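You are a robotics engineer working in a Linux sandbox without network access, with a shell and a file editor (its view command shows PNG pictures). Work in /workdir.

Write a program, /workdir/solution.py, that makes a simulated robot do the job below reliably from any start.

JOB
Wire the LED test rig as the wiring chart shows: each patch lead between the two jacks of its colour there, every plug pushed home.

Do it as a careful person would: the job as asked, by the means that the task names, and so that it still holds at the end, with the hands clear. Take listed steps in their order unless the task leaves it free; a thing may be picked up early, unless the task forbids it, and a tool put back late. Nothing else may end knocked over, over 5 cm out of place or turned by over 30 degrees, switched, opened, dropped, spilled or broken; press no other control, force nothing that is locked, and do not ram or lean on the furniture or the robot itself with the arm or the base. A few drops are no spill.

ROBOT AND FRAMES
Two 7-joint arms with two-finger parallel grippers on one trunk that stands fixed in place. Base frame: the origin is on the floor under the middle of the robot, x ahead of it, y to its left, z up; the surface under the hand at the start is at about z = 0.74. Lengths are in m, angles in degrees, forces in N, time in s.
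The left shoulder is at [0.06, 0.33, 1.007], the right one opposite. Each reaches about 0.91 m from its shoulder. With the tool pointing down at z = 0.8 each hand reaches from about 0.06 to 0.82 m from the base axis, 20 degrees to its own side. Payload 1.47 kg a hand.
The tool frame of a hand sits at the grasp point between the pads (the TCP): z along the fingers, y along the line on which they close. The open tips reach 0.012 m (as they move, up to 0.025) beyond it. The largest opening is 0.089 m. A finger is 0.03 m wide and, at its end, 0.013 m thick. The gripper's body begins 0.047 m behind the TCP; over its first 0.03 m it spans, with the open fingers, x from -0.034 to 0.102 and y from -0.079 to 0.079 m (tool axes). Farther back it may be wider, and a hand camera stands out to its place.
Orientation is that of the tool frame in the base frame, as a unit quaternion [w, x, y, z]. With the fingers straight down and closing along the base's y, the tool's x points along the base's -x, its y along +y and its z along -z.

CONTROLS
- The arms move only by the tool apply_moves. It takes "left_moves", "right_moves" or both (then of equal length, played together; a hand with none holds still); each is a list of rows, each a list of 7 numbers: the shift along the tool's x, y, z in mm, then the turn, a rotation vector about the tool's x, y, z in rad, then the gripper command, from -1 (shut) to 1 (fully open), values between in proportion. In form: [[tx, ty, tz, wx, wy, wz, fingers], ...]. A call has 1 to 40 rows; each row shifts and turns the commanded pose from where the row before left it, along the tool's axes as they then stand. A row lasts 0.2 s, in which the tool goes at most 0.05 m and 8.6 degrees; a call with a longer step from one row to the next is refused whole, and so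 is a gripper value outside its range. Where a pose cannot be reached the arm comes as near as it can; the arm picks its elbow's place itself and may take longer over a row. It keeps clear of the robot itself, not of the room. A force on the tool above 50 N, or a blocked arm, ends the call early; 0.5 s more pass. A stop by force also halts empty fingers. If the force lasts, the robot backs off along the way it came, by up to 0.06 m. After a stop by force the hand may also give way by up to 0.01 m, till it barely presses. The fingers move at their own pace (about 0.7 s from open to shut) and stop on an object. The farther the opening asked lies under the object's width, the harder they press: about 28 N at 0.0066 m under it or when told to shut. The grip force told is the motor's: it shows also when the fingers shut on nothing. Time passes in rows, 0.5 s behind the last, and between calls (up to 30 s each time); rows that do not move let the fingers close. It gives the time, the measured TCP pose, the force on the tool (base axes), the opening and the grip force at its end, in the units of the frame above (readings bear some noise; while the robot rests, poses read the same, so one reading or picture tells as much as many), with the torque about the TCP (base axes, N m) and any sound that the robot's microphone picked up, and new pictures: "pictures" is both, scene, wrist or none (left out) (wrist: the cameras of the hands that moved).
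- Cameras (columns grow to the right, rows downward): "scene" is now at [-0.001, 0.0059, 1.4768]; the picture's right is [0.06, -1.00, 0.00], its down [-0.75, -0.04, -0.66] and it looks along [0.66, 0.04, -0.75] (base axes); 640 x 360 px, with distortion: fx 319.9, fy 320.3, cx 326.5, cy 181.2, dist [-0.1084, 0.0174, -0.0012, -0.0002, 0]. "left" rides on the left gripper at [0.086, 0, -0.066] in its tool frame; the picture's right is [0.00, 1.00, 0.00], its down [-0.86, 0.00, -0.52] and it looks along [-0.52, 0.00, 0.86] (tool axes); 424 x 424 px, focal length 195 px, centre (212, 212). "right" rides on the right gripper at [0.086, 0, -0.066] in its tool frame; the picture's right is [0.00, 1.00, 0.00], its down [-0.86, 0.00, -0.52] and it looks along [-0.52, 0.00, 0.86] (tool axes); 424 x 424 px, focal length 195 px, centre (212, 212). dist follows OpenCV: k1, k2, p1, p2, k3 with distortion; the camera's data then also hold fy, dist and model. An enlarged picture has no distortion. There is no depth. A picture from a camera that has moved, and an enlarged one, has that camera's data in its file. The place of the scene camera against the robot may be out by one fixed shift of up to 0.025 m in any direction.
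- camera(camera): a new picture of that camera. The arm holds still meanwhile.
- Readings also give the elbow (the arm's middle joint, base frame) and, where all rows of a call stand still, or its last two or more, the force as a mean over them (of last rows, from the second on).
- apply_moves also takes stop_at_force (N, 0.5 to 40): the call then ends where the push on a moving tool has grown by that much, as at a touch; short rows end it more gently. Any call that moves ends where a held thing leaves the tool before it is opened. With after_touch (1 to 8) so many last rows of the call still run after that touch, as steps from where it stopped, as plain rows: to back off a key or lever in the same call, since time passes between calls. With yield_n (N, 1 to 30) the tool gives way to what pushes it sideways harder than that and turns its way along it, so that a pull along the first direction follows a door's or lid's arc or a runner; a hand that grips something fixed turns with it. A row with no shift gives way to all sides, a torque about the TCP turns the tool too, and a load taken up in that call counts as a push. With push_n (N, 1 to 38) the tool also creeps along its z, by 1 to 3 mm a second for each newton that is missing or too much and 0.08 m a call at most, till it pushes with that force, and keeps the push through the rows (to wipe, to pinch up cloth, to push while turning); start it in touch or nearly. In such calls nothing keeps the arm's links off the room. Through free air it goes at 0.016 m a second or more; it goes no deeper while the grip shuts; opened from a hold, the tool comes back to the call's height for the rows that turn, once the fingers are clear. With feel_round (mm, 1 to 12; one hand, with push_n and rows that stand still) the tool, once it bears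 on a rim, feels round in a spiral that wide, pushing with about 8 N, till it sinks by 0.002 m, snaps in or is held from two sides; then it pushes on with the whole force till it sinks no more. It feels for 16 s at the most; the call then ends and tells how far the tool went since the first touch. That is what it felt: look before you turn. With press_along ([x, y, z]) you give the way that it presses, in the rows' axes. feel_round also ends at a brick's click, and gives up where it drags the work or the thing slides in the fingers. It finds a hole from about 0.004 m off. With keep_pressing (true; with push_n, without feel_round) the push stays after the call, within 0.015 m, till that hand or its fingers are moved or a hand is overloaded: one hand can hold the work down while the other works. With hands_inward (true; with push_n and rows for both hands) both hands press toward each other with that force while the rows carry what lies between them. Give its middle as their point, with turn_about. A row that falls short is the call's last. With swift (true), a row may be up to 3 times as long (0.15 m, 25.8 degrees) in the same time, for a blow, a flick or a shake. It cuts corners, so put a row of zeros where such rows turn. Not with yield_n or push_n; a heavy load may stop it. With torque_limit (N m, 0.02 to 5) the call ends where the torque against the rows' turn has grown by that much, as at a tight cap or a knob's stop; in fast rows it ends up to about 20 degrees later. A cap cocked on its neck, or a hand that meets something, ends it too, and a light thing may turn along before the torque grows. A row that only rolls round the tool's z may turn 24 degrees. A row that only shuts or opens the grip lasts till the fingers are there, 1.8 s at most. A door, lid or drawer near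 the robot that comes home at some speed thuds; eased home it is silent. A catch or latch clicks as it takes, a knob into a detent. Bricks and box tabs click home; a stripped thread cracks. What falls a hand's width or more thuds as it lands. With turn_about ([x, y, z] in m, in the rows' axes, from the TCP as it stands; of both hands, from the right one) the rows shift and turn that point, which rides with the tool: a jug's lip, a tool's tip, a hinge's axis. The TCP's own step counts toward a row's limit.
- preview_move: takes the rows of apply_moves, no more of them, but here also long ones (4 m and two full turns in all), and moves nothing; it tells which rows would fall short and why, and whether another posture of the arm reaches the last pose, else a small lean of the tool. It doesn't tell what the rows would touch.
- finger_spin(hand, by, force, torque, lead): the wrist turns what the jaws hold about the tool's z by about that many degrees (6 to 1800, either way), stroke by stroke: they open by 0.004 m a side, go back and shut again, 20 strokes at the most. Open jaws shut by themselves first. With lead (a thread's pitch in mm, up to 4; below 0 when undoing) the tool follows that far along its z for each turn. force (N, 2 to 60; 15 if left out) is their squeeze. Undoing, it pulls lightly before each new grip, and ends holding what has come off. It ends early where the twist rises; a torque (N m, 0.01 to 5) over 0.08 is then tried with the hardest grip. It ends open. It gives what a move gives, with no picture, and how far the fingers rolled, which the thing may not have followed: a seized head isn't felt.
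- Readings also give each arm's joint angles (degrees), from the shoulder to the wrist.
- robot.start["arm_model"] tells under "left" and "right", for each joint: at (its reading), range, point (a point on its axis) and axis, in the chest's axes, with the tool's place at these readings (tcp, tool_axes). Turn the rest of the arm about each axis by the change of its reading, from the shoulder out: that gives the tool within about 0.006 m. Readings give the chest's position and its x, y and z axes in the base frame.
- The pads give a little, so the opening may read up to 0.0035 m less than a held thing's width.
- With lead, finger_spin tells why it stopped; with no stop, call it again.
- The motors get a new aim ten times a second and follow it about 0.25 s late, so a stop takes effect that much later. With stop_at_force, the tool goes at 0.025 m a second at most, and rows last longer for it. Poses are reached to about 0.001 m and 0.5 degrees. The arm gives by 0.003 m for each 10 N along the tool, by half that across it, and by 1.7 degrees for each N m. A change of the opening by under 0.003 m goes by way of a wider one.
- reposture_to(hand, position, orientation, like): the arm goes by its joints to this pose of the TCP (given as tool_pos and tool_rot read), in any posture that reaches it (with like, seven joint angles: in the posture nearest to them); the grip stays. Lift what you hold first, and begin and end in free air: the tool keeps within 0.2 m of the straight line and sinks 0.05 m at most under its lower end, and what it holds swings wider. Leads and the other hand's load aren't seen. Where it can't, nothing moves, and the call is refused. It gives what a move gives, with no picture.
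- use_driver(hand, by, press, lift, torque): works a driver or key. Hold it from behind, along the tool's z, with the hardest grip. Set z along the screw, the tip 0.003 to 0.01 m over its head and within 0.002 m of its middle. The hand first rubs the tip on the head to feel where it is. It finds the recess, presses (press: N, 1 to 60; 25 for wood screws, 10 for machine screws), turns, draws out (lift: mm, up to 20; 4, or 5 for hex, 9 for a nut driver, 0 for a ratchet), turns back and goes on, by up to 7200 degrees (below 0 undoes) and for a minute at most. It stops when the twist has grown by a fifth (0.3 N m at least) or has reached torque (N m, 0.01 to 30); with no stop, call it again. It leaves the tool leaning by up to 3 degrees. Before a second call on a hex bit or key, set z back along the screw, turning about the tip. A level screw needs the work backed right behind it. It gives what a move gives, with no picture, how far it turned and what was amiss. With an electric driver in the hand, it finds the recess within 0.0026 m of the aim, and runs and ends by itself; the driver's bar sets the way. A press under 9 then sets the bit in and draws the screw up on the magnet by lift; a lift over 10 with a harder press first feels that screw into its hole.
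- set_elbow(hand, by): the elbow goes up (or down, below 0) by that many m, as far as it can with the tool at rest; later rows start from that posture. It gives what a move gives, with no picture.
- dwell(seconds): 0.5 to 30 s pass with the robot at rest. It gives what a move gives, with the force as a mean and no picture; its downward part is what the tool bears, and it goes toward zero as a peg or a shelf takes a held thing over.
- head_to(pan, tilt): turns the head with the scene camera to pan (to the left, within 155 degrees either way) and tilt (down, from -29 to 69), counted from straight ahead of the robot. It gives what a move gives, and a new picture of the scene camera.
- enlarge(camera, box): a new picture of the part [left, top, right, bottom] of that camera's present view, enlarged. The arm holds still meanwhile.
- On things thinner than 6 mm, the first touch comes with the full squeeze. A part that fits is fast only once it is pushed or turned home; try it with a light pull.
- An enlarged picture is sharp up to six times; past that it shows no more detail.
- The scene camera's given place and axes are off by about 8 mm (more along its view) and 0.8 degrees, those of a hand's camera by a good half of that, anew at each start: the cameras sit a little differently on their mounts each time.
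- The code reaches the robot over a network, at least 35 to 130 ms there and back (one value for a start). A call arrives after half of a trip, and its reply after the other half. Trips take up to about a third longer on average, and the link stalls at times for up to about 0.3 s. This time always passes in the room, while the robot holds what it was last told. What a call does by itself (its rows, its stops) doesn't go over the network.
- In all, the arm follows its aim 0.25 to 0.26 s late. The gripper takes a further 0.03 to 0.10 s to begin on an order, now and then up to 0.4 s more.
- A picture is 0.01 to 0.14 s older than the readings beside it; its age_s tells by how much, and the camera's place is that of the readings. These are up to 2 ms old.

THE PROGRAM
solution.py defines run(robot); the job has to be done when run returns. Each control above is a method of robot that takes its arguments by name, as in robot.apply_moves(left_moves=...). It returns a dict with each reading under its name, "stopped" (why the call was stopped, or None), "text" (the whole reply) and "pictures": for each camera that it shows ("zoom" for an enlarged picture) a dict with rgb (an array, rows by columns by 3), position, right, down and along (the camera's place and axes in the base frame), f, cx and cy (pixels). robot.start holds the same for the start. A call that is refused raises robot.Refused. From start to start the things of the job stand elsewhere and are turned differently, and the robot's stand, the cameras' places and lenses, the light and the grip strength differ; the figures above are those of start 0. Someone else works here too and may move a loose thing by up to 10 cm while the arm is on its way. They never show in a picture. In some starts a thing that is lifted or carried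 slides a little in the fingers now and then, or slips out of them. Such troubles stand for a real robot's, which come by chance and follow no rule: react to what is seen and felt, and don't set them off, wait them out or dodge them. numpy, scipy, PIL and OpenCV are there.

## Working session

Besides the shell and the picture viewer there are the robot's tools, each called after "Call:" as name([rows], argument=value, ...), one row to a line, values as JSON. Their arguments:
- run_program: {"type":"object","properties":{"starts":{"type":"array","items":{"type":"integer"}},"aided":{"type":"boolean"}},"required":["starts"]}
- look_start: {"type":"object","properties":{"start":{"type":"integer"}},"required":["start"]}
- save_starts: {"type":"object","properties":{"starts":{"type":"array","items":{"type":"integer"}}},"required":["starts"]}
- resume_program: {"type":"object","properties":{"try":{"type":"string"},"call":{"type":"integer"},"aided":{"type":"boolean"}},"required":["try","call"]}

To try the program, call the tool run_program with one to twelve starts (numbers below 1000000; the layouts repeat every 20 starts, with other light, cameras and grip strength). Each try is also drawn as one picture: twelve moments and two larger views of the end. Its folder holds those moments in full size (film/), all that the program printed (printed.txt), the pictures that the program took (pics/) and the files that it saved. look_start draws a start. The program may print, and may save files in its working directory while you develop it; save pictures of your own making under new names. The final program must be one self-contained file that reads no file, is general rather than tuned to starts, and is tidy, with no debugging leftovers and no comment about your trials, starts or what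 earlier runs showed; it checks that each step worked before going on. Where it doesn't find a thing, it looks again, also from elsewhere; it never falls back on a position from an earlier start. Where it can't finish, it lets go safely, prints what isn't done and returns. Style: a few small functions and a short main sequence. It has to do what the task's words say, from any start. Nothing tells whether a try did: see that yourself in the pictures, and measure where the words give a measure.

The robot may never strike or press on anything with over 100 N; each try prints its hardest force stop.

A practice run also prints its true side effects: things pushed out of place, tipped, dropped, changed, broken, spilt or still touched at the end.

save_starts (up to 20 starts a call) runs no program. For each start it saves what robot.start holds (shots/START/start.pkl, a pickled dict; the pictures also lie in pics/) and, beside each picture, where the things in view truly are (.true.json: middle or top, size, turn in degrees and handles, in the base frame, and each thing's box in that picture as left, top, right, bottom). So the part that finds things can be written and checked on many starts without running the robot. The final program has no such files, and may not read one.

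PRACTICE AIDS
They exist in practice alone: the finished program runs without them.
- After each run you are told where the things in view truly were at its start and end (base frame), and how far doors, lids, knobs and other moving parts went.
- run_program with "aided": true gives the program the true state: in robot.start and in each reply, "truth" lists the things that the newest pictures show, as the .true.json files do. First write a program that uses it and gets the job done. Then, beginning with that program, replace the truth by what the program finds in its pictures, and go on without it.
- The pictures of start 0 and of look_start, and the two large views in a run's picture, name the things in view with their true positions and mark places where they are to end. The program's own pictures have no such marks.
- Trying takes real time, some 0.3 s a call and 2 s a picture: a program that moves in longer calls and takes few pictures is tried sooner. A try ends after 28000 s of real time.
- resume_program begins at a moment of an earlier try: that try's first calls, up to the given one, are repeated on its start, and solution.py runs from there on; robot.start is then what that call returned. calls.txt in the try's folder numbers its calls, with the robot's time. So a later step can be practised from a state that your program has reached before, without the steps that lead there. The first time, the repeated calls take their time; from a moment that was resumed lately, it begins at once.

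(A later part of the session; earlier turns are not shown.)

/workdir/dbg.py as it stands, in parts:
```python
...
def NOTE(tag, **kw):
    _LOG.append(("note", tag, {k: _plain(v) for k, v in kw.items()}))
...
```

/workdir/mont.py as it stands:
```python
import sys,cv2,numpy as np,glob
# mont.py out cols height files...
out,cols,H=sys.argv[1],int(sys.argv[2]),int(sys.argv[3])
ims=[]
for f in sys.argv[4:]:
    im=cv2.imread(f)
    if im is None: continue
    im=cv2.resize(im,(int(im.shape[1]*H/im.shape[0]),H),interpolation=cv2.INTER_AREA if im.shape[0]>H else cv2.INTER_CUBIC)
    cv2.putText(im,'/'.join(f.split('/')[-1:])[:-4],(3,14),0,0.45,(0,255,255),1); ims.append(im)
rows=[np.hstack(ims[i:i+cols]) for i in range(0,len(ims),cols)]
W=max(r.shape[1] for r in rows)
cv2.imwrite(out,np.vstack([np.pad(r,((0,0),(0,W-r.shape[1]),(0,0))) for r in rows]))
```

Call:
run_program(starts=[122,123,124,125,126,127,128,129,130,131])

```text
start 122: the program ran to its end; ended at 469 s after 256 calls; force stops 0; side effects: none; picture: runs/031_start122/film.png
truly, at the start (base frame, m): red patch lead middle [0.483, -0.125, 0.743]; red banana plug middle [0.482, 0.067, 0.746], turned -81.0 degrees; red banana plug middle [0.483, -0.318, 0.746], turned -79.0 degrees; yellow patch lead middle [0.39, -0.144, 0.743]; yellow banana plug middle [0.383, 0.049, 0.746], turned -104.0 degrees; yellow banana plug middle [0.397, -0.336, 0.746], turned -77.0 degrees; green patch lead middle [0.536, -0.124, 0.743]; green banana plug middle [0.528, 0.068, 0.746], turned -74.0 degrees; green banana plug middle [0.543, -0.317, 0.746], turned -71.0 degrees; blue patch lead middle [0.44, -0.102, 0.743]; blue banana plug middle [0.426, 0.09, 0.746], turned -105.0 degrees;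 blue banana plug middle [0.453, -0.294, 0.746], turned -73.0 degrees; heat sink middle [0.495, 0.18, 0.791], turned -90.0 degrees; smoothing capacitor middle [0.415, 0.176, 0.765], turned -90.0 degrees; fuse carrier middle [0.495, 0.233, 0.765], turned -90.0 degrees; smoothing capacitor middle [0.415, 0.23, 0.765], turned -90.0 degrees
truly, at the end (base frame, m): red patch lead middle [0.602, -0.051, 0.841]; red banana plug middle [0.596, 0.063, 0.795], turned -11.0 degrees; red banana plug middle [0.596, -0.169, 0.795], turned -173.0 degrees; yellow patch lead middle [0.589, -0.297, 0.822]; yellow banana plug middle [0.596, -0.217, 0.795], turned -15.0 degrees; yellow banana plug middle [0.596, -0.285, 0.795], turned -178.0 degrees; green patch lead middle [0.606, -0.192, 0.859]; green banana plug middle [0.596, -0.053, 0.795], turned -14.0 degrees; green banana plug middle [0.596, -0.333, 0.795], turned -179.0 degrees; blue patch lead middle [0.617, -0.038, 0.897]; blue banana plug middle [0.596, 0.015, 0.795], turned -12.0 degrees; blue banana plug middle [0.596, -0.101, 0.795], turned -171.0 degrees; yellow duster middle [0.349, -0.541, 0.761]; supply chassis middle [0.48, 0.475, 0.774], turned -90.0 degrees; cube relay middle [0.495, 0.284, 0.78], turned -90.0 degrees; square rectifier middle [0.415, 0.284, 0.755], turned -90.0 degrees
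All four leads are plugged in.

start 123: the program ran to its end; ended at 450 s after 249 calls; force stops 0; side effects: none; picture: runs/031_start123/film.png
truly, at the start (base frame, m): red patch lead middle [0.532, 0.037, 0.743]; red banana plug middle [0.527, 0.229, 0.746], turned -79.0 degrees; red banana plug middle [0.537, -0.156, 0.746], turned -78.0 degrees; yellow patch lead middle [0.443, 0.019, 0.743]; yellow banana plug middle [0.441, 0.211, 0.746], turned -106.0 degrees; yellow banana plug middle [0.445, -0.173, 0.746], turned -79.0 degrees; green patch lead middle [0.59, 0.027, 0.743]; green banana plug middle [0.595, 0.219, 0.746], turned -78.0 degrees; green banana plug middle [0.585, -0.166, 0.746], turned -74.0 degrees; blue patch lead middle [0.486, 0.015, 0.743]; blue banana plug middle [0.474, 0.207, 0.746], turned -105.0 degrees; blue banana plug middle [0.498, -0.178, 0.746], turned -73.0 degrees; heat sink middle [0.545, 0.33, 0.791], turned -90.0 degrees; smoothing capacitor middle [0.465, 0.326, 0.765], turned -90.0 degrees; smoothing capacitor middle [0.465, 0.38, 0.765], turned -90.0 degrees; fuse carrier middle [0.545, 0.383, 0.765], turned -90.0 degrees
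truly, at the end (base frame, m): red patch lead middle [0.684, 0.103, 0.856]; red banana plug middle [0.646, 0.213, 0.795], turned -4.0 degrees; red banana plug middle [0.646, -0.019, 0.795], turned -169.0 degrees; yellow patch lead middle [0.642, -0.152, 0.833]; yellow banana plug middle [0.646, -0.067, 0.795], turned -14.0 degrees; yellow banana plug middle [0.646, -0.135, 0.795], turned -173.0 degrees; green patch lead middle [0.659, -0.042, 0.857]; green banana plug middle [0.646, 0.097, 0.795], turned -9.0 degrees; green banana plug middle [0.646, -0.183, 0.795], turned -174.0 degrees; blue patch lead middle [0.676, 0.135, 0.858]; blue banana plug middle [0.646, 0.165, 0.795], turned -6.0 degrees; blue banana plug middle [0.646, 0.049, 0.795], turned -167.0 degrees; yellow duster middle [0.399, -0.391, 0.761]; smoothing capacitor middle [0.465, 0.38, 0.765], turned -90.0 degrees; square rectifier middle [0.465, 0.434, 0.755], turned -90.0 degrees; smoothing capacitor middle [0.465, 0.326, 0.765], turned -90.0 degrees
All four leads are plugged in.

start 124: the program ran to its end; ended at 408 s after 221 calls; force stops 0; side effects: none; picture: runs/031_start124/film.png
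truly, at the start (base frame, m): red patch lead middle [0.477, -0.092, 0.743]; red banana plug middle [0.476, 0.101, 0.746], turned -81.0 degrees; red banana plug middle [0.477, -0.284, 0.746], turned -79.0 degrees; yellow patch lead middle [0.389, -0.036, 0.743]; yellow banana plug middle [0.402, 0.156, 0.746], turned -111.0 degrees; yellow banana plug middle [0.375, -0.228, 0.746], turned -83.0 degrees; green patch lead middle [0.528, -0.032, 0.743]; green banana plug middle [0.529, 0.161, 0.746], turned -77.0 degrees; green banana plug middle [0.527, -0.224, 0.746], turned -73.0 degrees; blue patch lead middle [0.444, -0.085, 0.743]; blue banana plug middle [0.444, 0.108, 0.746], turned -105.0 degrees; blue banana plug middle [0.444, -0.277, 0.746], turned -81.0 degrees; heat sink middle [0.495, 0.23, 0.791], turned -90.0 degrees; smoothing capacitor middle [0.415, 0.226, 0.765], turned -90.0 degrees; smoothing capacitor middle [0.415, 0.28, 0.765], turned -90.0 degrees; fuse carrier middle [0.495, 0.283, 0.765], turned -90.0 degrees
truly, at the end (base frame, m): red patch lead middle [0.601, -0.003, 0.85]; red banana plug middle [0.596, 0.113, 0.795], turned -9.0 degrees; red banana plug middle [0.596, -0.119, 0.795], turned -171.0 degrees; yellow patch lead middle [0.591, -0.254, 0.837]; yellow banana plug middle [0.596, -0.167, 0.795], turned -15.0 degrees; yellow banana plug middle [0.596, -0.235, 0.795], turned -175.0 degrees; green patch lead middle [0.607, -0.142, 0.858]; green banana plug middle [0.596, -0.003, 0.795], turned -13.0 degrees; green banana plug middle [0.596, -0.283, 0.795], turned -178.0 degrees; blue patch lead middle [0.613, 0.008, 0.9]; blue banana plug middle [0.596, 0.065, 0.795], turned -9.0 degrees; blue banana plug middle [0.596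, -0.051, 0.795], turned -170.0 degrees; yellow duster middle [0.349, -0.491, 0.761]; cube relay middle [0.495, 0.334, 0.78], turned -90.0 degrees; square rectifier middle [0.415, 0.334, 0.755], turned -90.0 degrees; smoothing capacitor middle [0.415, 0.28, 0.765], turned -90.0 degrees
All four leads are plugged in.

start 125: the program ran to its end; ended at 427 s after 236 calls; force stops 0; side effects: none; picture: runs/031_start125/film.png
truly, at the start (base frame, m): red patch lead middle [0.481, -0.119, 0.743]; red banana plug middle [0.485, 0.074, 0.746], turned -82.0 degrees; red banana plug middle [0.477, -0.311, 0.746], turned -80.0 degrees; yellow patch lead middle [0.386, -0.132, 0.743]; yellow banana plug middle [0.378, 0.06, 0.746], turned -104.0 degrees; yellow banana plug middle [0.395, -0.325, 0.746], turned -77.0 degrees; green patch lead middle [0.529, -0.117, 0.743]; green banana plug middle [0.522, 0.075, 0.746], turned -75.0 degrees; green banana plug middle [0.535, -0.309, 0.746], turned -71.0 degrees; blue patch lead middle [0.435, -0.137, 0.743]; blue banana plug middle [0.427, 0.056, 0.746], turned -106.0 degrees; blue banana plug middle [0.442, -0.329, 0.746], turned -74.0 degrees; heat sink middle [0.495, 0.18, 0.791], turned -90.0 degrees; smoothing capacitor middle [0.415, 0.176, 0.765], turned -90.0 degrees; fuse carrier middle [0.495, 0.233, 0.765], turned -90.0 degrees; smoothing capacitor middle [0.415, 0.23, 0.765], turned -90.0 degrees
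truly, at the end (base frame, m): red patch lead middle [0.633, -0.047, 0.855]; red banana plug middle [0.596, 0.063, 0.795], turned -11.0 degrees; red banana plug middle [0.596, -0.169, 0.795], turned -173.0 degrees; yellow patch lead middle [0.591, -0.303, 0.833]; yellow banana plug middle [0.596, -0.217, 0.795], turned -14.0 degrees; yellow banana plug middle [0.596, -0.285, 0.795], turned -178.0 degrees; green patch lead middle [0.61, -0.193, 0.857]; green banana plug middle [0.596, -0.053, 0.795], turned -14.0 degrees; green banana plug middle [0.596, -0.333, 0.795], turned 180.0 degrees; blue patch lead middle [0.636, -0.024, 0.852]; blue banana plug middle [0.596, 0.015, 0.795], turned -12.0 degrees; blue banana plug middle [0.596, -0.101, 0.795], turned -171.0 degrees; yellow duster middle [0.349, -0.541, 0.761]; supply chassis middle [0.48, 0.475, 0.774], turned -90.0 degrees; cube relay middle [0.495, 0.284, 0.78], turned -90.0 degrees; square rectifier middle [0.415, 0.284, 0.755], turned -90.0 degrees
All four leads are plugged in.

start 126: the program ran to its end; ended at 434 s after 233 calls; force stops 0; side effects: none; picture: runs/031_start126/film.png
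truly, at the start (base frame, m): red patch lead middle [0.485, -0.082, 0.743]; red banana plug middle [0.483, 0.111, 0.746], turned -80.0 degrees; red banana plug middle [0.487, -0.274, 0.746], turned -78.0 degrees; yellow patch lead middle [0.399, -0.096, 0.743]; yellow banana plug middle [0.389, 0.097, 0.746], turned -104.0 degrees; yellow banana plug middle [0.408, -0.288, 0.746], turned -77.0 degrees; green patch lead middle [0.532, -0.043, 0.743]; green banana plug middle [0.527, 0.15, 0.746], turned -75.0 degrees; green banana plug middle [0.537, -0.235, 0.746], turned -71.0 degrees; blue patch lead middle [0.44, -0.091, 0.743]; blue banana plug middle [0.434, 0.102, 0.746], turned -107.0 degrees; blue banana plug middle [0.446, -0.283, 0.746], turned -75.0 degrees; heat sink middle [0.495, 0.23, 0.791], turned -90.0 degrees; smoothing capacitor middle [0.415, 0.226, 0.765], turned -90.0 degrees; smoothing capacitor middle [0.415, 0.28, 0.765], turned -90.0 degrees; fuse carrier middle [0.495, 0.283, 0.765], turned -90.0 degrees
truly, at the end (base frame, m): red patch lead middle [0.602, -0.002, 0.843]; red banana plug middle [0.596, 0.113, 0.795], turned -9.0 degrees; red banana plug middle [0.596, -0.119, 0.795], turned -172.0 degrees; yellow patch lead middle [0.589, -0.246, 0.821]; yellow banana plug middle [0.596, -0.167, 0.795], turned -15.0 degrees; yellow banana plug middle [0.596, -0.235, 0.795], turned -177.0 degrees; green patch lead middle [0.605, -0.142, 0.86]; green banana plug middle [0.596, -0.003, 0.795], turned -13.0 degrees; green banana plug middle [0.596, -0.283, 0.795], turned -178.0 degrees; blue patch lead middle [0.615, 0.011, 0.899]; blue banana plug middle [0.596, 0.065, 0.795], turned -10.0 degrees; blue banana plug middle [0.596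, -0.051, 0.795], turned -169.0 degrees; yellow duster middle [0.349, -0.491, 0.761]; cube relay middle [0.495, 0.334, 0.78], turned -90.0 degrees; square rectifier middle [0.415, 0.334, 0.755], turned -90.0 degrees; smoothing capacitor middle [0.415, 0.28, 0.765], turned -90.0 degrees
All four leads are plugged in.

start 127: the program ran to its end; ended at 468 s after 259 calls; force stops 0; side effects: none; picture: runs/031_start127/film.png
truly, at the start (base frame, m): red patch lead middle [0.585, 0.013, 0.743]; red banana plug middle [0.58, 0.205, 0.746], turned -79.0 degrees; red banana plug middle [0.59, -0.179, 0.746], turned -77.0 degrees; yellow patch lead middle [0.504, 0.014, 0.743]; yellow banana plug middle [0.505, 0.206, 0.746], turned -107.0 degrees; yellow banana plug middle [0.503, -0.179, 0.746], turned -80.0 degrees; green patch lead middle [0.635, 0.042, 0.743]; green banana plug middle [0.629, 0.234, 0.746], turned -75.0 degrees; green banana plug middle [0.641, -0.151, 0.746], turned -71.0 degrees; blue patch lead middle [0.548, 0.001, 0.743]; blue banana plug middle [0.547, 0.194, 0.746], turned -108.0 degrees; blue banana plug middle [0.549, -0.191, 0.746], turned -76.0 degrees; smoothing capacitor middle [0.515, 0.326, 0.765], turned -90.0 degrees; heat sink middle [0.595, 0.33, 0.791], turned -90.0 degrees; smoothing capacitor middle [0.515, 0.38, 0.765], turned -90.0 degrees; fuse carrier middle [0.595, 0.383, 0.765], turned -90.0 degrees
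truly, at the end (base frame, m): red patch lead middle [0.702, 0.102, 0.839]; red banana plug middle [0.696, 0.213, 0.795], turned -4.0 degrees; red banana plug middle [0.696, -0.019, 0.795], turned -169.0 degrees; yellow patch lead middle [0.689, -0.145, 0.821]; yellow banana plug middle [0.696, -0.067, 0.795], turned -12.0 degrees; yellow banana plug middle [0.696, -0.135, 0.795], turned -173.0 degrees; green patch lead middle [0.705, -0.042, 0.86]; green banana plug middle [0.696, 0.097, 0.795], turned -8.0 degrees; green banana plug middle [0.696, -0.183, 0.795], turned -174.0 degrees; blue patch lead middle [0.715, 0.11, 0.899]; blue banana plug middle [0.696, 0.165, 0.795], turned -7.0 degrees; blue banana plug middle [0.696, 0.049, 0.795], turned -168.0 degrees; yellow duster middle [0.449, -0.391, 0.761]; smoothing capacitor middle [0.515, 0.38, 0.765], turned -90.0 degrees; square rectifier middle [0.515, 0.434, 0.755], turned -90.0 degrees; smoothing capacitor middle [0.515, 0.326, 0.765], turned -90.0 degrees
All four leads are plugged in.

start 128: the program ran to its end; ended at 528 s after 289 calls; force stops 0; side effects: none; picture: runs/031_start128/film.png
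truly, at the start (base frame, m): red patch lead middle [0.54, -0.101, 0.743]; red banana plug middle [0.537, 0.091, 0.746], turned -80.0 degrees; red banana plug middle [0.542, -0.294, 0.746], turned -78.0 degrees; yellow patch lead middle [0.44, -0.088, 0.743]; yellow banana plug middle [0.432, 0.104, 0.746], turned -104.0 degrees; yellow banana plug middle [0.449, -0.28, 0.746], turned -77.0 degrees; green patch lead middle [0.585, -0.085, 0.743]; green banana plug middle [0.577, 0.107, 0.746], turned -74.0 degrees; green banana plug middle [0.593, -0.277, 0.746], turned -70.0 degrees; blue patch lead middle [0.495, -0.044, 0.743]; blue banana plug middle [0.487, 0.148, 0.746], turned -107.0 degrees; blue banana plug middle [0.501, -0.237, 0.746], turned -75.0 degrees; smoothing capacitor middle [0.465, 0.226, 0.765], turned -90.0 degrees; heat sink middle [0.545, 0.23, 0.791], turned -90.0 degrees; smoothing capacitor middle [0.465, 0.28, 0.765], turned -90.0 degrees; fuse carrier middle [0.545, 0.283, 0.765], turned -90.0 degrees
truly, at the end (base frame, m): red patch lead middle [0.684, 0.0, 0.859]; red banana plug middle [0.646, 0.113, 0.795], turned -8.0 degrees; red banana plug middle [0.646, -0.119, 0.795], turned -172.0 degrees; yellow patch lead middle [0.639, -0.246, 0.822]; yellow banana plug middle [0.646, -0.167, 0.795], turned -15.0 degrees; yellow banana plug middle [0.646, -0.235, 0.795], turned -176.0 degrees; green patch lead middle [0.661, -0.142, 0.854]; green banana plug middle [0.646, -0.003, 0.795], turned -12.0 degrees; green banana plug middle [0.646, -0.283, 0.795], turned -178.0 degrees; blue patch lead middle [0.686, 0.022, 0.855]; blue banana plug middle [0.646, 0.065, 0.795], turned -9.0 degrees; blue banana plug middle [0.646, -0.051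, 0.795], turned -171.0 degrees; yellow duster middle [0.399, -0.491, 0.761]; square rectifier middle [0.465, 0.334, 0.755], turned -90.0 degrees; smoothing capacitor middle [0.465, 0.28, 0.765], turned -90.0 degrees; cube relay middle [0.545, 0.334, 0.78], turned -90.0 degrees
All four leads are plugged in.

start 129: the program ran to its end; ended at 480 s after 259 calls; force stops 0; side effects: none; picture: runs/031_start129/film.png
truly, at the start (base frame, m): red patch lead middle [0.482, -0.008, 0.743]; red banana plug middle [0.487, 0.184, 0.746], turned -82.0 degrees; red banana plug middle [0.477, -0.2, 0.746], turned -81.0 degrees; yellow patch lead middle [0.402, 0.011, 0.743]; yellow banana plug middle [0.396, 0.204, 0.746], turned -105.0 degrees; yellow banana plug middle [0.409, -0.181, 0.746], turned -77.0 degrees; green patch lead middle [0.535, 0.004, 0.743]; green banana plug middle [0.531, 0.197, 0.746], turned -76.0 degrees; green banana plug middle [0.538, -0.188, 0.746], turned -72.0 degrees; blue patch lead middle [0.45, -0.033, 0.743]; blue banana plug middle [0.454, 0.16, 0.746], turned -110.0 degrees; blue banana plug middle [0.445, -0.225, 0.746], turned -78.0 degrees; heat sink middle [0.495, 0.28, 0.791], turned -90.0 degrees; smoothing capacitor middle [0.415, 0.276, 0.765], turned -90.0 degrees; smoothing capacitor middle [0.415, 0.33, 0.765], turned -90.0 degrees; fuse carrier middle [0.495, 0.333, 0.765], turned -90.0 degrees
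truly, at the end (base frame, m): red patch lead middle [0.635, 0.052, 0.858]; red banana plug middle [0.596, 0.163, 0.795], turned -6.0 degrees; red banana plug middle [0.596, -0.069, 0.795], turned -169.0 degrees; yellow patch lead middle [0.589, -0.196, 0.821]; yellow banana plug middle [0.596, -0.117, 0.795], turned -16.0 degrees; yellow banana plug middle [0.596, -0.185, 0.795], turned -173.0 degrees; green patch lead middle [0.61, -0.092, 0.857]; green banana plug middle [0.596, 0.047, 0.795], turned -11.0 degrees; green banana plug middle [0.596, -0.233, 0.795], turned -175.0 degrees; blue patch lead middle [0.636, 0.072, 0.857]; blue banana plug middle [0.596, 0.115, 0.795], turned -9.0 degrees; blue banana plug middle [0.596, -0.001, 0.795], turned -168.0 degrees; yellow duster middle [0.349, -0.441, 0.761]; cube relay middle [0.495, 0.384, 0.78], turned -90.0 degrees; square rectifier middle [0.415, 0.384, 0.755], turned -90.0 degrees; smoothing capacitor middle [0.415, 0.33, 0.765], turned -90.0 degrees
All four leads are plugged in.

start 130: the program ran to its end; ended at 438 s after 242 calls; force stops 0; side effects: none; picture: runs/031_start130/film.png
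truly, at the start (base frame, m): red patch lead middle [0.491, -0.102, 0.743]; red banana plug middle [0.49, 0.09, 0.746], turned -80.0 degrees; red banana plug middle [0.493, -0.295, 0.746], turned -79.0 degrees; yellow patch lead middle [0.412, -0.09, 0.743]; yellow banana plug middle [0.414, 0.102, 0.746], turned -107.0 degrees; yellow banana plug middle [0.411, -0.283, 0.746], turned -80.0 degrees; green patch lead middle [0.533, -0.11, 0.743]; green banana plug middle [0.527, 0.082, 0.746], turned -75.0 degrees; green banana plug middle [0.54, -0.303, 0.746], turned -71.0 degrees; blue patch lead middle [0.455, -0.128, 0.743]; blue banana plug middle [0.446, 0.065, 0.746], turned -106.0 degrees; blue banana plug middle [0.463, -0.32, 0.746], turned -74.0 degrees; heat sink middle [0.495, 0.18, 0.791], turned -90.0 degrees; smoothing capacitor middle [0.415, 0.176, 0.765], turned -90.0 degrees; smoothing capacitor middle [0.415, 0.23, 0.765], turned -90.0 degrees; fuse carrier middle [0.495, 0.233, 0.765], turned -90.0 degrees
truly, at the end (base frame, m): red patch lead middle [0.602, -0.051, 0.842]; red banana plug middle [0.596, 0.063, 0.795], turned -11.0 degrees; red banana plug middle [0.596, -0.169, 0.795], turned -173.0 degrees; yellow patch lead middle [0.59, -0.295, 0.822]; yellow banana plug middle [0.596, -0.217, 0.795], turned -15.0 degrees; yellow banana plug middle [0.596, -0.285, 0.795], turned -178.0 degrees; green patch lead middle [0.606, -0.192, 0.859]; green banana plug middle [0.596, -0.053, 0.795], turned -14.0 degrees; green banana plug middle [0.596, -0.333, 0.795], turned -180.0 degrees; blue patch lead middle [0.617, -0.043, 0.898]; blue banana plug middle [0.596, 0.015, 0.795], turned -12.0 degrees; blue banana plug middle [0.596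, -0.101, 0.795], turned -171.0 degrees; yellow duster middle [0.349, -0.541, 0.761]; supply chassis middle [0.48, 0.475, 0.774], turned -90.0 degrees; cube relay middle [0.495, 0.284, 0.78], turned -90.0 degrees; square rectifier middle [0.415, 0.284, 0.755], turned -90.0 degrees
All four leads are plugged in.

start 131: the program ran to its end; ended at 480 s after 261 calls; force stops 0; side effects: none; picture: runs/031_start131/film.png
truly, at the start (base frame, m): red patch lead middle [0.492, -0.09, 0.743]; red banana plug middle [0.487, 0.102, 0.746], turned -80.0 degrees; red banana plug middle [0.496, -0.283, 0.746], turned -78.0 degrees; yellow patch lead middle [0.393, -0.1, 0.743]; yellow banana plug middle [0.382, 0.092, 0.746], turned -103.0 degrees; yellow banana plug middle [0.403, -0.292, 0.746], turned -76.0 degrees; green patch lead middle [0.53, -0.068, 0.743]; green banana plug middle [0.52, 0.124, 0.746], turned -74.0 degrees; green banana plug middle [0.54, -0.261, 0.746], turned -70.0 degrees; blue patch lead middle [0.432, -0.031, 0.743]; blue banana plug middle [0.416, 0.161, 0.746], turned -104.0 degrees; blue banana plug middle [0.449, -0.223, 0.746], turned -72.0 degrees; heat sink middle [0.495, 0.23, 0.791], turned -90.0 degrees; smoothing capacitor middle [0.415, 0.226, 0.765], turned -90.0 degrees; smoothing capacitor middle [0.415, 0.28, 0.765], turned -90.0 degrees; fuse carrier middle [0.495, 0.283, 0.765], turned -90.0 degrees
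truly, at the end (base frame, m): red patch lead middle [0.627, -0.005, 0.868]; red banana plug middle [0.596, 0.113, 0.795], turned -9.0 degrees; red banana plug middle [0.596, -0.119, 0.795], turned -172.0 degrees; yellow patch lead middle [0.589, -0.246, 0.821]; yellow banana plug middle [0.596, -0.167, 0.795], turned -14.0 degrees; yellow banana plug middle [0.596, -0.235, 0.795], turned -176.0 degrees; green patch lead middle [0.609, -0.142, 0.857]; green banana plug middle [0.596, -0.003, 0.795], turned -13.0 degrees; green banana plug middle [0.596, -0.283, 0.795], turned -177.0 degrees; blue patch lead middle [0.588, 0.025, 0.809]; blue banana plug middle [0.596, 0.065, 0.795], turned -10.0 degrees; blue banana plug middle [0.596, -0.051, 0.795], turned -169.0 degrees; yellow duster middle [0.349, -0.491, 0.761]; cube relay middle [0.495, 0.334, 0.78], turned -90.0 degrees; square rectifier middle [0.415, 0.334, 0.755], turned -90.0 degrees; smoothing capacitor middle [0.415, 0.28, 0.765], turned -90.0 degrees
All four leads are plugged in.
```

```bash
cd /workdir && cp solution.py good_v8.py
```

```text
(no output)
```

Call:
run_program(starts=[132,133,134,135,136,137,138,139,140,141])

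```text
start 132: the program ran to its end; ended at 519 s after 293 calls; force stops 0; side effects: none; picture: runs/032_start132/film.png
truly, at the start (base frame, m): red patch lead middle [0.474, -0.062, 0.743]; red banana plug middle [0.474, 0.131, 0.746], turned -81.0 degrees; red banana plug middle [0.473, -0.254, 0.746], turned -79.0 degrees; yellow patch lead middle [0.412, -0.095, 0.743]; yellow banana plug middle [0.409, 0.097, 0.746], turned -106.0 degrees; yellow banana plug middle [0.414, -0.288, 0.746], turned -79.0 degrees; green patch lead middle [0.531, -0.039, 0.743]; green banana plug middle [0.543, 0.153, 0.746], turned -80.0 degrees; green banana plug middle [0.519, -0.231, 0.746], turned -76.0 degrees; blue patch lead middle [0.433, -0.031, 0.743]; blue banana plug middle [0.431, 0.162, 0.746], turned -108.0 degrees; blue banana plug middle [0.434, -0.223, 0.746], turned -76.0 degrees; heat sink middle [0.495, 0.23, 0.791], turned -90.0 degrees; smoothing capacitor middle [0.415, 0.226, 0.765], turned -90.0 degrees; smoothing capacitor middle [0.415, 0.28, 0.765], turned -90.0 degrees; fuse carrier middle [0.495, 0.283, 0.765], turned -90.0 degrees
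truly, at the end (base frame, m): red patch lead middle [0.628, -0.002, 0.868]; red banana plug middle [0.596, 0.113, 0.795], turned -9.0 degrees; red banana plug middle [0.596, -0.119, 0.795], turned -172.0 degrees; yellow patch lead middle [0.589, -0.244, 0.821]; yellow banana plug middle [0.596, -0.167, 0.795], turned -14.0 degrees; yellow banana plug middle [0.596, -0.235, 0.795], turned -176.0 degrees; green patch lead middle [0.608, -0.142, 0.858]; green banana plug middle [0.596, -0.003, 0.795], turned -13.0 degrees; green banana plug middle [0.596, -0.283, 0.795], turned -178.0 degrees; blue patch lead middle [0.648, 0.01, 0.866]; blue banana plug middle [0.596, 0.065, 0.795], turned -11.0 degrees; blue banana plug middle [0.596, -0.051, 0.795], turned -169.0 degrees; yellow duster middle [0.349, -0.491, 0.761]; cube relay middle [0.495, 0.334, 0.78], turned -90.0 degrees; square rectifier middle [0.415, 0.334, 0.755], turned -90.0 degrees; smoothing capacitor middle [0.415, 0.28, 0.765], turned -90.0 degrees
All four leads are plugged in.

start 133: the program ran to its end; ended at 476 s after 260 calls; force stops 0; side effects: none; picture: runs/032_start133/film.png
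truly, at the start (base frame, m): red patch lead middle [0.539, -0.145, 0.743]; red banana plug middle [0.534, 0.047, 0.746], turned -80.0 degrees; red banana plug middle [0.543, -0.338, 0.746], turned -78.0 degrees; yellow patch lead middle [0.446, -0.088, 0.743]; yellow banana plug middle [0.436, 0.104, 0.746], turned -103.0 degrees; yellow banana plug middle [0.456, -0.28, 0.746], turned -76.0 degrees; green patch lead middle [0.582, -0.11, 0.743]; green banana plug middle [0.579, 0.082, 0.746], turned -76.0 degrees; green banana plug middle [0.584, -0.303, 0.746], turned -72.0 degrees; blue patch lead middle [0.487, -0.148, 0.743]; blue banana plug middle [0.468, 0.043, 0.746], turned -103.0 degrees; blue banana plug middle [0.506, -0.34, 0.746], turned -71.0 degrees; heat sink middle [0.545, 0.18, 0.791], turned -90.0 degrees; smoothing capacitor middle [0.465, 0.176, 0.765], turned -90.0 degrees; smoothing capacitor middle [0.465, 0.23, 0.765], turned -90.0 degrees; fuse carrier middle [0.545, 0.233, 0.765], turned -90.0 degrees
truly, at the end (base frame, m): red patch lead middle [0.682, -0.05, 0.862]; red banana plug middle [0.646, 0.063, 0.795], turned -10.0 degrees; red banana plug middle [0.646, -0.169, 0.795], turned -173.0 degrees; yellow patch lead middle [0.639, -0.296, 0.822]; yellow banana plug middle [0.646, -0.217, 0.795], turned -15.0 degrees; yellow banana plug middle [0.646, -0.285, 0.795], turned -178.0 degrees; green patch lead middle [0.662, -0.193, 0.853]; green banana plug middle [0.646, -0.053, 0.795], turned -13.0 degrees; green banana plug middle [0.646, -0.333, 0.795], turned -180.0 degrees; blue patch lead middle [0.69, -0.033, 0.855]; blue banana plug middle [0.646, 0.015, 0.795], turned -11.0 degrees; blue banana plug middle [0.646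, -0.101, 0.795], turned -172.0 degrees; yellow duster middle [0.399, -0.541, 0.761]; square rectifier middle [0.465, 0.284, 0.755], turned -90.0 degrees; supply chassis middle [0.53, 0.475, 0.774], turned -90.0 degrees; cube relay middle [0.545, 0.284, 0.78], turned -90.0 degrees
All four leads are plugged in.

start 134: the program ran to its end; ended at 449 s after 251 calls; force stops 0; side effects: none; picture: runs/032_start134/film.png
truly, at the start (base frame, m): red patch lead middle [0.548, -0.029, 0.743]; red banana plug middle [0.548, 0.164, 0.746], turned -81.0 degrees; red banana plug middle [0.547, -0.221, 0.746], turned -79.0 degrees; yellow patch lead middle [0.434, -0.03, 0.743]; yellow banana plug middle [0.435, 0.163, 0.746], turned -107.0 degrees; yellow banana plug middle [0.433, -0.222, 0.746], turned -80.0 degrees; green patch lead middle [0.579, -0.038, 0.743]; green banana plug middle [0.579, 0.155, 0.746], turned -77.0 degrees; green banana plug middle [0.579, -0.23, 0.746], turned -73.0 degrees; blue patch lead middle [0.474, 0.015, 0.743]; blue banana plug middle [0.476, 0.208, 0.746], turned -109.0 degrees; blue banana plug middle [0.472, -0.177, 0.746], turned -77.0 degrees; smoothing capacitor middle [0.465, 0.276, 0.765], turned -90.0 degrees; heat sink middle [0.545, 0.28, 0.791], turned -90.0 degrees; smoothing capacitor middle [0.465, 0.33, 0.765], turned -90.0 degrees; fuse carrier middle [0.545, 0.333, 0.765], turned -90.0 degrees
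truly, at the end (base frame, m): red patch lead middle [0.674, 0.045, 0.871]; red banana plug middle [0.646, 0.163, 0.795], turned -6.0 degrees; red banana plug middle [0.646, -0.069, 0.795], turned -170.0 degrees; yellow patch lead middle [0.643, -0.202, 0.833]; yellow banana plug middle [0.646, -0.117, 0.795], turned -16.0 degrees; yellow banana plug middle [0.646, -0.185, 0.795], turned -174.0 degrees; green patch lead middle [0.658, -0.092, 0.857]; green banana plug middle [0.646, 0.047, 0.795], turned -11.0 degrees; green banana plug middle [0.646, -0.233, 0.795], turned -176.0 degrees; blue patch lead middle [0.638, 0.073, 0.81]; blue banana plug middle [0.646, 0.115, 0.795], turned -8.0 degrees; blue banana plug middle [0.646, -0.001, 0.795], turned -169.0 degrees; yellow duster middle [0.399, -0.441, 0.761]; square rectifier middle [0.465, 0.384, 0.755], turned -90.0 degrees; smoothing capacitor middle [0.465, 0.33, 0.765], turned -90.0 degrees; cube relay middle [0.545, 0.384, 0.78], turned -90.0 degrees
All four leads are plugged in.

start 135: the program ran to its end; ended at 480 s after 264 calls; force stops 0; side effects: none; picture: runs/032_start135/film.png
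truly, at the start (base frame, m): red patch lead middle [0.487, -0.028, 0.743]; red banana plug middle [0.489, 0.165, 0.746], turned -82.0 degrees; red banana plug middle [0.483, -0.22, 0.746], turned -80.0 degrees; yellow patch lead middle [0.396, -0.034, 0.743]; yellow banana plug middle [0.392, 0.158, 0.746], turned -105.0 degrees; yellow banana plug middle [0.401, -0.227, 0.746], turned -78.0 degrees; green patch lead middle [0.54, -0.022, 0.743]; green banana plug middle [0.544, 0.17, 0.746], turned -78.0 degrees; green banana plug middle [0.536, -0.214, 0.746], turned -74.0 degrees; blue patch lead middle [0.444, -0.073, 0.743]; blue banana plug middle [0.439, 0.119, 0.746], turned -107.0 degrees; blue banana plug middle [0.449, -0.265, 0.746], turned -75.0 degrees; heat sink middle [0.495, 0.23, 0.791], turned -90.0 degrees; smoothing capacitor middle [0.415, 0.226, 0.765], turned -90.0 degrees; fuse carrier middle [0.495, 0.283, 0.765], turned -90.0 degrees; smoothing capacitor middle [0.415, 0.28, 0.765], turned -90.0 degrees
truly, at the end (base frame, m): red patch lead middle [0.62, 0.001, 0.875]; red banana plug middle [0.596, 0.113, 0.795], turned -9.0 degrees; red banana plug middle [0.596, -0.119, 0.795], turned -171.0 degrees; yellow patch lead middle [0.592, -0.253, 0.834]; yellow banana plug middle [0.596, -0.167, 0.795], turned -15.0 degrees; yellow banana plug middle [0.596, -0.235, 0.795], turned -176.0 degrees; green patch lead middle [0.607, -0.142, 0.859]; green banana plug middle [0.596, -0.003, 0.795], turned -13.0 degrees; green banana plug middle [0.596, -0.283, 0.795], turned -177.0 degrees; blue patch lead middle [0.638, 0.015, 0.882]; blue banana plug middle [0.596, 0.065, 0.795], turned -10.0 degrees; blue banana plug middle [0.596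, -0.051, 0.795], turned -168.0 degrees; yellow duster middle [0.349, -0.491, 0.761]; cube relay middle [0.495, 0.334, 0.78], turned -90.0 degrees; square rectifier middle [0.415, 0.334, 0.755], turned -90.0 degrees; smoothing capacitor middle [0.415, 0.28, 0.765], turned -90.0 degrees
All four leads are plugged in.

start 136: the program ran to its end; ended at 486 s after 276 calls; force stops 0; side effects: none; picture: runs/032_start136/film.png
truly, at the start (base frame, m): red patch lead middle [0.536, -0.024, 0.743]; red banana plug middle [0.535, 0.169, 0.746], turned -81.0 degrees; red banana plug middle [0.537, -0.216, 0.746], turned -79.0 degrees; yellow patch lead middle [0.446, -0.037, 0.743]; yellow banana plug middle [0.458, 0.155, 0.746], turned -110.0 degrees; yellow banana plug middle [0.434, -0.229, 0.746], turned -83.0 degrees; green patch lead middle [0.584, -0.03, 0.743]; green banana plug middle [0.583, 0.163, 0.746], turned -76.0 degrees; green banana plug middle [0.585, -0.222, 0.746], turned -73.0 degrees; blue patch lead middle [0.492, -0.008, 0.743]; blue banana plug middle [0.493, 0.184, 0.746], turned -109.0 degrees; blue banana plug middle [0.489, -0.201, 0.746], turned -77.0 degrees; smoothing capacitor middle [0.465, 0.276, 0.765], turned -90.0 degrees; heat sink middle [0.545, 0.28, 0.791], turned -90.0 degrees; smoothing capacitor middle [0.465, 0.33, 0.765], turned -90.0 degrees; fuse carrier middle [0.545, 0.333, 0.765], turned -90.0 degrees
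truly, at the end (base frame, m): red patch lead middle [0.684, 0.052, 0.852]; red banana plug middle [0.646, 0.163, 0.795], turned -7.0 degrees; red banana plug middle [0.646, -0.069, 0.795], turned -170.0 degrees; yellow patch lead middle [0.64, -0.196, 0.82]; yellow banana plug middle [0.646, -0.117, 0.795], turned -14.0 degrees; yellow banana plug middle [0.646, -0.185, 0.795], turned -174.0 degrees; green patch lead middle [0.659, -0.093, 0.857]; green banana plug middle [0.646, 0.047, 0.795], turned -10.0 degrees; green banana plug middle [0.646, -0.233, 0.795], turned -176.0 degrees; blue patch lead middle [0.684, 0.076, 0.85]; blue banana plug middle [0.646, 0.115, 0.795], turned -8.0 degrees; blue banana plug middle [0.646, -0.001, 0.795], turned -168.0 degrees; yellow duster middle [0.399, -0.441, 0.761]; square rectifier middle [0.465, 0.384, 0.755], turned -90.0 degrees; smoothing capacitor middle [0.465, 0.33, 0.765], turned -90.0 degrees; cube relay middle [0.545, 0.384, 0.78], turned -90.0 degrees
All four leads are plugged in.

start 137: the program ran to its end; ended at 506 s after 270 calls; force stops 0; side effects: none; picture: runs/032_start137/film.png
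truly, at the start (base frame, m): red patch lead middle [0.491, -0.021, 0.743]; red banana plug middle [0.489, 0.172, 0.746], turned -81.0 degrees; red banana plug middle [0.491, -0.213, 0.746], turned -79.0 degrees; yellow patch lead middle [0.393, -0.017, 0.743]; yellow banana plug middle [0.377, 0.175, 0.746], turned -102.0 degrees; yellow banana plug middle [0.409, -0.209, 0.746], turned -75.0 degrees; green patch lead middle [0.533, -0.029, 0.743]; green banana plug middle [0.526, 0.163, 0.746], turned -75.0 degrees; green banana plug middle [0.539, -0.222, 0.746], turned -71.0 degrees; blue patch lead middle [0.448, -0.013, 0.743]; blue banana plug middle [0.456, 0.179, 0.746], turned -111.0 degrees; blue banana plug middle [0.44, -0.206, 0.746], turned -79.0 degrees; heat sink middle [0.495, 0.28, 0.791], turned -90.0 degrees; smoothing capacitor middle [0.415, 0.276, 0.765], turned -90.0 degrees; smoothing capacitor middle [0.415, 0.33, 0.765], turned -90.0 degrees; fuse carrier middle [0.495, 0.333, 0.765], turned -90.0 degrees
truly, at the end (base frame, m): red patch lead middle [0.631, 0.047, 0.861]; red banana plug middle [0.596, 0.163, 0.795], turned -7.0 degrees; red banana plug middle [0.596, -0.069, 0.795], turned -170.0 degrees; yellow patch lead middle [0.589, -0.195, 0.822]; yellow banana plug middle [0.596, -0.117, 0.795], turned -15.0 degrees; yellow banana plug middle [0.596, -0.185, 0.795], turned -173.0 degrees; green patch lead middle [0.608, -0.093, 0.858]; green banana plug middle [0.596, 0.047, 0.795], turned -11.0 degrees; green banana plug middle [0.596, -0.233, 0.795], turned -176.0 degrees; blue patch lead middle [0.649, 0.06, 0.85]; blue banana plug middle [0.596, 0.115, 0.795], turned -8.0 degrees; blue banana plug middle [0.596,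 -0.001, 0.795], turned -167.0 degrees; yellow duster middle [0.349, -0.441, 0.761]; cube relay middle [0.495, 0.384, 0.78], turned -90.0 degrees; square rectifier middle [0.415, 0.384, 0.755], turned -90.0 degrees; smoothing capacitor middle [0.415, 0.33, 0.765], turned -90.0 degrees
All four leads are plugged in.

start 138: the program ran to its end; ended at 503 s after 273 calls; force stops 0; side effects: none; picture: runs/032_start138/film.png
truly, at the start (base frame, m): red patch lead middle [0.483, 0.0, 0.743]; red banana plug middle [0.478, 0.192, 0.746], turned -80.0 degrees; red banana plug middle [0.486, -0.193, 0.746], turned -78.0 degrees; yellow patch lead middle [0.412, 0.02, 0.743]; yellow banana plug middle [0.41, 0.213, 0.746], turned -106.0 degrees; yellow banana plug middle [0.414, -0.172, 0.746], turned -79.0 degrees; green patch lead middle [0.526, 0.008, 0.743]; green banana plug middle [0.533, 0.2, 0.746], turned -79.0 degrees; green banana plug middle [0.518, -0.184, 0.746], turned -75.0 degrees; blue patch lead middle [0.448, -0.018, 0.743]; blue banana plug middle [0.442, 0.174, 0.746], turned -107.0 degrees; blue banana plug middle [0.453, -0.21, 0.746], turned -75.0 degrees; heat sink middle [0.495, 0.28, 0.791], turned -90.0 degrees; smoothing capacitor middle [0.415, 0.276, 0.765], turned -90.0 degrees; fuse carrier middle [0.495, 0.333, 0.765], turned -90.0 degrees; smoothing capacitor middle [0.415, 0.33, 0.765], turned -90.0 degrees
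truly, at the end (base frame, m): red patch lead middle [0.629, 0.052, 0.863]; red banana plug middle [0.596, 0.163, 0.795], turned -6.0 degrees; red banana plug middle [0.596, -0.069, 0.795], turned -170.0 degrees; yellow patch lead middle [0.592, -0.202, 0.834]; yellow banana plug middle [0.596, -0.117, 0.795], turned -15.0 degrees; yellow banana plug middle [0.596, -0.185, 0.795], turned -175.0 degrees; green patch lead middle [0.609, -0.091, 0.855]; green banana plug middle [0.596, 0.047, 0.795], turned -11.0 degrees; green banana plug middle [0.596, -0.233, 0.795], turned -174.0 degrees; blue patch lead middle [0.645, 0.069, 0.86]; blue banana plug middle [0.596, 0.115, 0.795], turned -8.0 degrees; blue banana plug middle [0.596, -0.001, 0.795], turned -168.0 degrees; yellow duster middle [0.349, -0.441, 0.761]; cube relay middle [0.495, 0.384, 0.78], turned -90.0 degrees; square rectifier middle [0.415, 0.384, 0.755], turned -90.0 degrees; smoothing capacitor middle [0.415, 0.33, 0.765], turned -90.0 degrees
Trying again: the green plug slipped in the fingers.
All four leads are plugged in.

start 139: the program ran to its end; ended at 429 s after 242 calls; force stops 0; side effects: none; picture: runs/032_start139/film.png
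truly, at the start (base frame, m): red patch lead middle [0.482, 0.037, 0.743]; red banana plug middle [0.476, 0.23, 0.746], turned -79.0 degrees; red banana plug middle [0.488, -0.155, 0.746], turned -77.0 degrees; yellow patch lead middle [0.382, 0.044, 0.743]; yellow banana plug middle [0.376, 0.237, 0.746], turned -105.0 degrees; yellow banana plug middle [0.387, -0.148, 0.746], turned -78.0 degrees; green patch lead middle [0.529, 0.005, 0.743]; green banana plug middle [0.529, 0.198, 0.746], turned -77.0 degrees; green banana plug middle [0.528, -0.187, 0.746], turned -73.0 degrees; blue patch lead middle [0.434, -0.001, 0.743]; blue banana plug middle [0.428, 0.191, 0.746], turned -107.0 degrees; blue banana plug middle [0.439, -0.194, 0.746], turned -75.0 degrees; smoothing capacitor middle [0.415, 0.326, 0.765], turned -90.0 degrees; heat sink middle [0.495, 0.33, 0.791], turned -90.0 degrees; smoothing capacitor middle [0.415, 0.38, 0.765], turned -90.0 degrees; fuse carrier middle [0.495, 0.383, 0.765], turned -90.0 degrees
truly, at the end (base frame, m): red patch lead middle [0.634, 0.102, 0.858]; red banana plug middle [0.596, 0.213, 0.795], turned -5.0 degrees; red banana plug middle [0.596, -0.019, 0.795], turned -168.0 degrees; yellow patch lead middle [0.592, -0.152, 0.834]; yellow banana plug middle [0.596, -0.067, 0.795], turned -14.0 degrees; yellow banana plug middle [0.596, -0.135, 0.795], turned -172.0 degrees; green patch lead middle [0.608, -0.043, 0.858]; green banana plug middle [0.596, 0.097, 0.795], turned -9.0 degrees; green banana plug middle [0.596, -0.183, 0.795], turned -174.0 degrees; blue patch lead middle [0.628, 0.133, 0.858]; blue banana plug middle [0.596, 0.165, 0.795], turned -6.0 degrees; blue banana plug middle [0.596, 0.049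, 0.795], turned -166.0 degrees; smoothing capacitor middle [0.415, 0.38, 0.765], turned -90.0 degrees; yellow duster middle [0.349, -0.391, 0.761]; cube relay middle [0.495, 0.434, 0.78], turned -90.0 degrees; square rectifier middle [0.415, 0.434, 0.755], turned -90.0 degrees
All four leads are plugged in.

start 140: the program ran to its end; ended at 467 s after 256 calls; force stops 0; side effects: none; picture: runs/032_start140/film.png
truly, at the start (base frame, m): red patch lead middle [0.592, 0.003, 0.743]; red banana plug middle [0.594, 0.195, 0.746], turned -82.0 degrees; red banana plug middle [0.59, -0.19, 0.746], turned -80.0 degrees; yellow patch lead middle [0.503, -0.027, 0.743]; yellow banana plug middle [0.508, 0.166, 0.746], turned -108.0 degrees; yellow banana plug middle [0.498, -0.219, 0.746], turned -81.0 degrees; green patch lead middle [0.632, -0.003, 0.743]; green banana plug middle [0.628, 0.19, 0.746], turned -75.0 degrees; green banana plug middle [0.636, -0.195, 0.746], turned -72.0 degrees; blue patch lead middle [0.558, -0.019, 0.743]; blue banana plug middle [0.558, 0.173, 0.746], turned -109.0 degrees; blue banana plug middle [0.556, -0.212, 0.746], turned -77.0 degrees; smoothing capacitor middle [0.515, 0.276, 0.765], turned -90.0 degrees; heat sink middle [0.595, 0.28, 0.791], turned -90.0 degrees; smoothing capacitor middle [0.515, 0.33, 0.765], turned -90.0 degrees; fuse carrier middle [0.595, 0.333, 0.765], turned -90.0 degrees
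truly, at the end (base frame, m): red patch lead middle [0.729, 0.05, 0.865]; red banana plug middle [0.696, 0.163, 0.795], turned -5.0 degrees; red banana plug middle [0.696, -0.069, 0.795], turned -171.0 degrees; yellow patch lead middle [0.69, -0.196, 0.82]; yellow banana plug middle [0.696, -0.117, 0.795], turned -14.0 degrees; yellow banana plug middle [0.696, -0.185, 0.795], turned -174.0 degrees; green patch lead middle [0.708, -0.093, 0.858]; green banana plug middle [0.696, 0.047, 0.795], turned -11.0 degrees; green banana plug middle [0.696, -0.233, 0.795], turned -176.0 degrees; blue patch lead middle [0.747, 0.064, 0.862]; blue banana plug middle [0.696, 0.115, 0.795], turned -7.0 degrees; blue banana plug middle [0.696, -0.001, 0.795], turned -170.0 degrees; yellow duster middle [0.449, -0.441, 0.761]; square rectifier middle [0.515, 0.384, 0.755], turned -90.0 degrees; smoothing capacitor middle [0.515, 0.33, 0.765], turned -90.0 degrees; smoothing capacitor middle [0.515, 0.276, 0.765], turned -90.0 degrees
All four leads are plugged in.

start 141: the program ran to its end; ended at 504 s after 269 calls; force stops 0; side effects: none; picture: runs/032_start141/film.png
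truly, at the start (base frame, m): red patch lead middle [0.537, -0.137, 0.743]; red banana plug middle [0.525, 0.055, 0.746], turned -77.0 degrees; red banana plug middle [0.548, -0.329, 0.746], turned -76.0 degrees; yellow patch lead middle [0.446, -0.09, 0.743]; yellow banana plug middle [0.442, 0.103, 0.746], turned -105.0 degrees; yellow banana plug middle [0.451, -0.282, 0.746], turned -78.0 degrees; green patch lead middle [0.59, -0.119, 0.743]; green banana plug middle [0.592, 0.074, 0.746], turned -77.0 degrees; green banana plug middle [0.588, -0.311, 0.746], turned -73.0 degrees; blue patch lead middle [0.488, -0.083, 0.743]; blue banana plug middle [0.488, 0.109, 0.746], turned -109.0 degrees; blue banana plug middle [0.487, -0.276, 0.746], turned -77.0 degrees; heat sink middle [0.545, 0.18, 0.791], turned -90.0 degrees; smoothing capacitor middle [0.465, 0.176, 0.765], turned -90.0 degrees; smoothing capacitor middle [0.465, 0.23, 0.765], turned -90.0 degrees; fuse carrier middle [0.545, 0.233, 0.765], turned -90.0 degrees
truly, at the end (base frame, m): red patch lead middle [0.65, -0.05, 0.844]; red banana plug middle [0.646, 0.063, 0.795], turned -9.0 degrees; red banana plug middle [0.646, -0.169, 0.795], turned -174.0 degrees; yellow patch lead middle [0.642, -0.303, 0.834]; yellow banana plug middle [0.646, -0.217, 0.795], turned -15.0 degrees; yellow banana plug middle [0.646, -0.285, 0.795], turned -178.0 degrees; green patch lead middle [0.657, -0.192, 0.858]; green banana plug middle [0.646, -0.053, 0.795], turned -14.0 degrees; green banana plug middle [0.646, -0.333, 0.795], turned -180.0 degrees; blue patch lead middle [0.635, -0.023, 0.809]; blue banana plug middle [0.646, 0.015, 0.795], turned -13.0 degrees; blue banana plug middle [0.646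, -0.101, 0.795], turned -171.0 degrees; yellow duster middle [0.399, -0.541, 0.761]; square rectifier middle [0.465, 0.284, 0.755], turned -90.0 degrees; supply chassis middle [0.53, 0.475, 0.774], turned -90.0 degrees; cube relay middle [0.545, 0.284, 0.78], turned -90.0 degrees
All four leads are plugged in.
```

```bash
cd /workdir && cmp solution.py good_v8.py && cmp solution.py runs/032_start138/solution.py && grep -c "NOTE\|truth\|pickle" solution.py; cd runs/032_start138/pics && Z=$(ls *_zoom.png); echo $Z; python3 ../../../mont.py ../../../viz/m.png 4 250 $(echo $Z | cut -d' ' -f5-20); python3 - <<'E'
import cv2,glob
f=sorted(glob.glob('*_zoom.png'))
a=cv2.imread(f[2]); b=cv2.imread(f[-1])
r=lambda i:cv2.resize(i,(1200,i.shape[0]*1200//i.shape[1]),interpolation=cv2.INTER_CUBIC)
import numpy as np
cv2.imwrite('/workdir/viz/end138.png',np.vstack([r(a),r(b)]))
E
```

```text
0
004_zoom.png 041_zoom.png 042_zoom.png 043_zoom.png 044_zoom.png 048_zoom.png 050_zoom.png 061_zoom.png 064_zoom.png 072_zoom.png 088_zoom.png 089_zoom.png 092_zoom.png 095_zoom.png 103_zoom.png 114_zoom.png 115_zoom.png 118_zoom.png 120_zoom.png 131_zoom.png 144_zoom.png 145_zoom.png 148_zoom.png 150_zoom.png 159_zoom.png 173_zoom.png 174_zoom.png 175_zoom.png 179_zoom.png 181_zoom.png 191_zoom.png 204_zoom.png 205_zoom.png 209_zoom.png 211_zoom.png 218_zoom.png 232_zoom.png 233_zoom.png 236_zoom.png 238_zoom.png 246_zoom.png 256_zoom.png 257_zoom.png 258_zoom.png 261_zoom.png 263_zoom.png 271_zoom.png 284_zoom.png 285_zoom.png 286_zoom.png 289_zoom.png 291_zoom.png 299_zoom.png 309_zoom.png 310_zoom.png 312_zoom.png
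```

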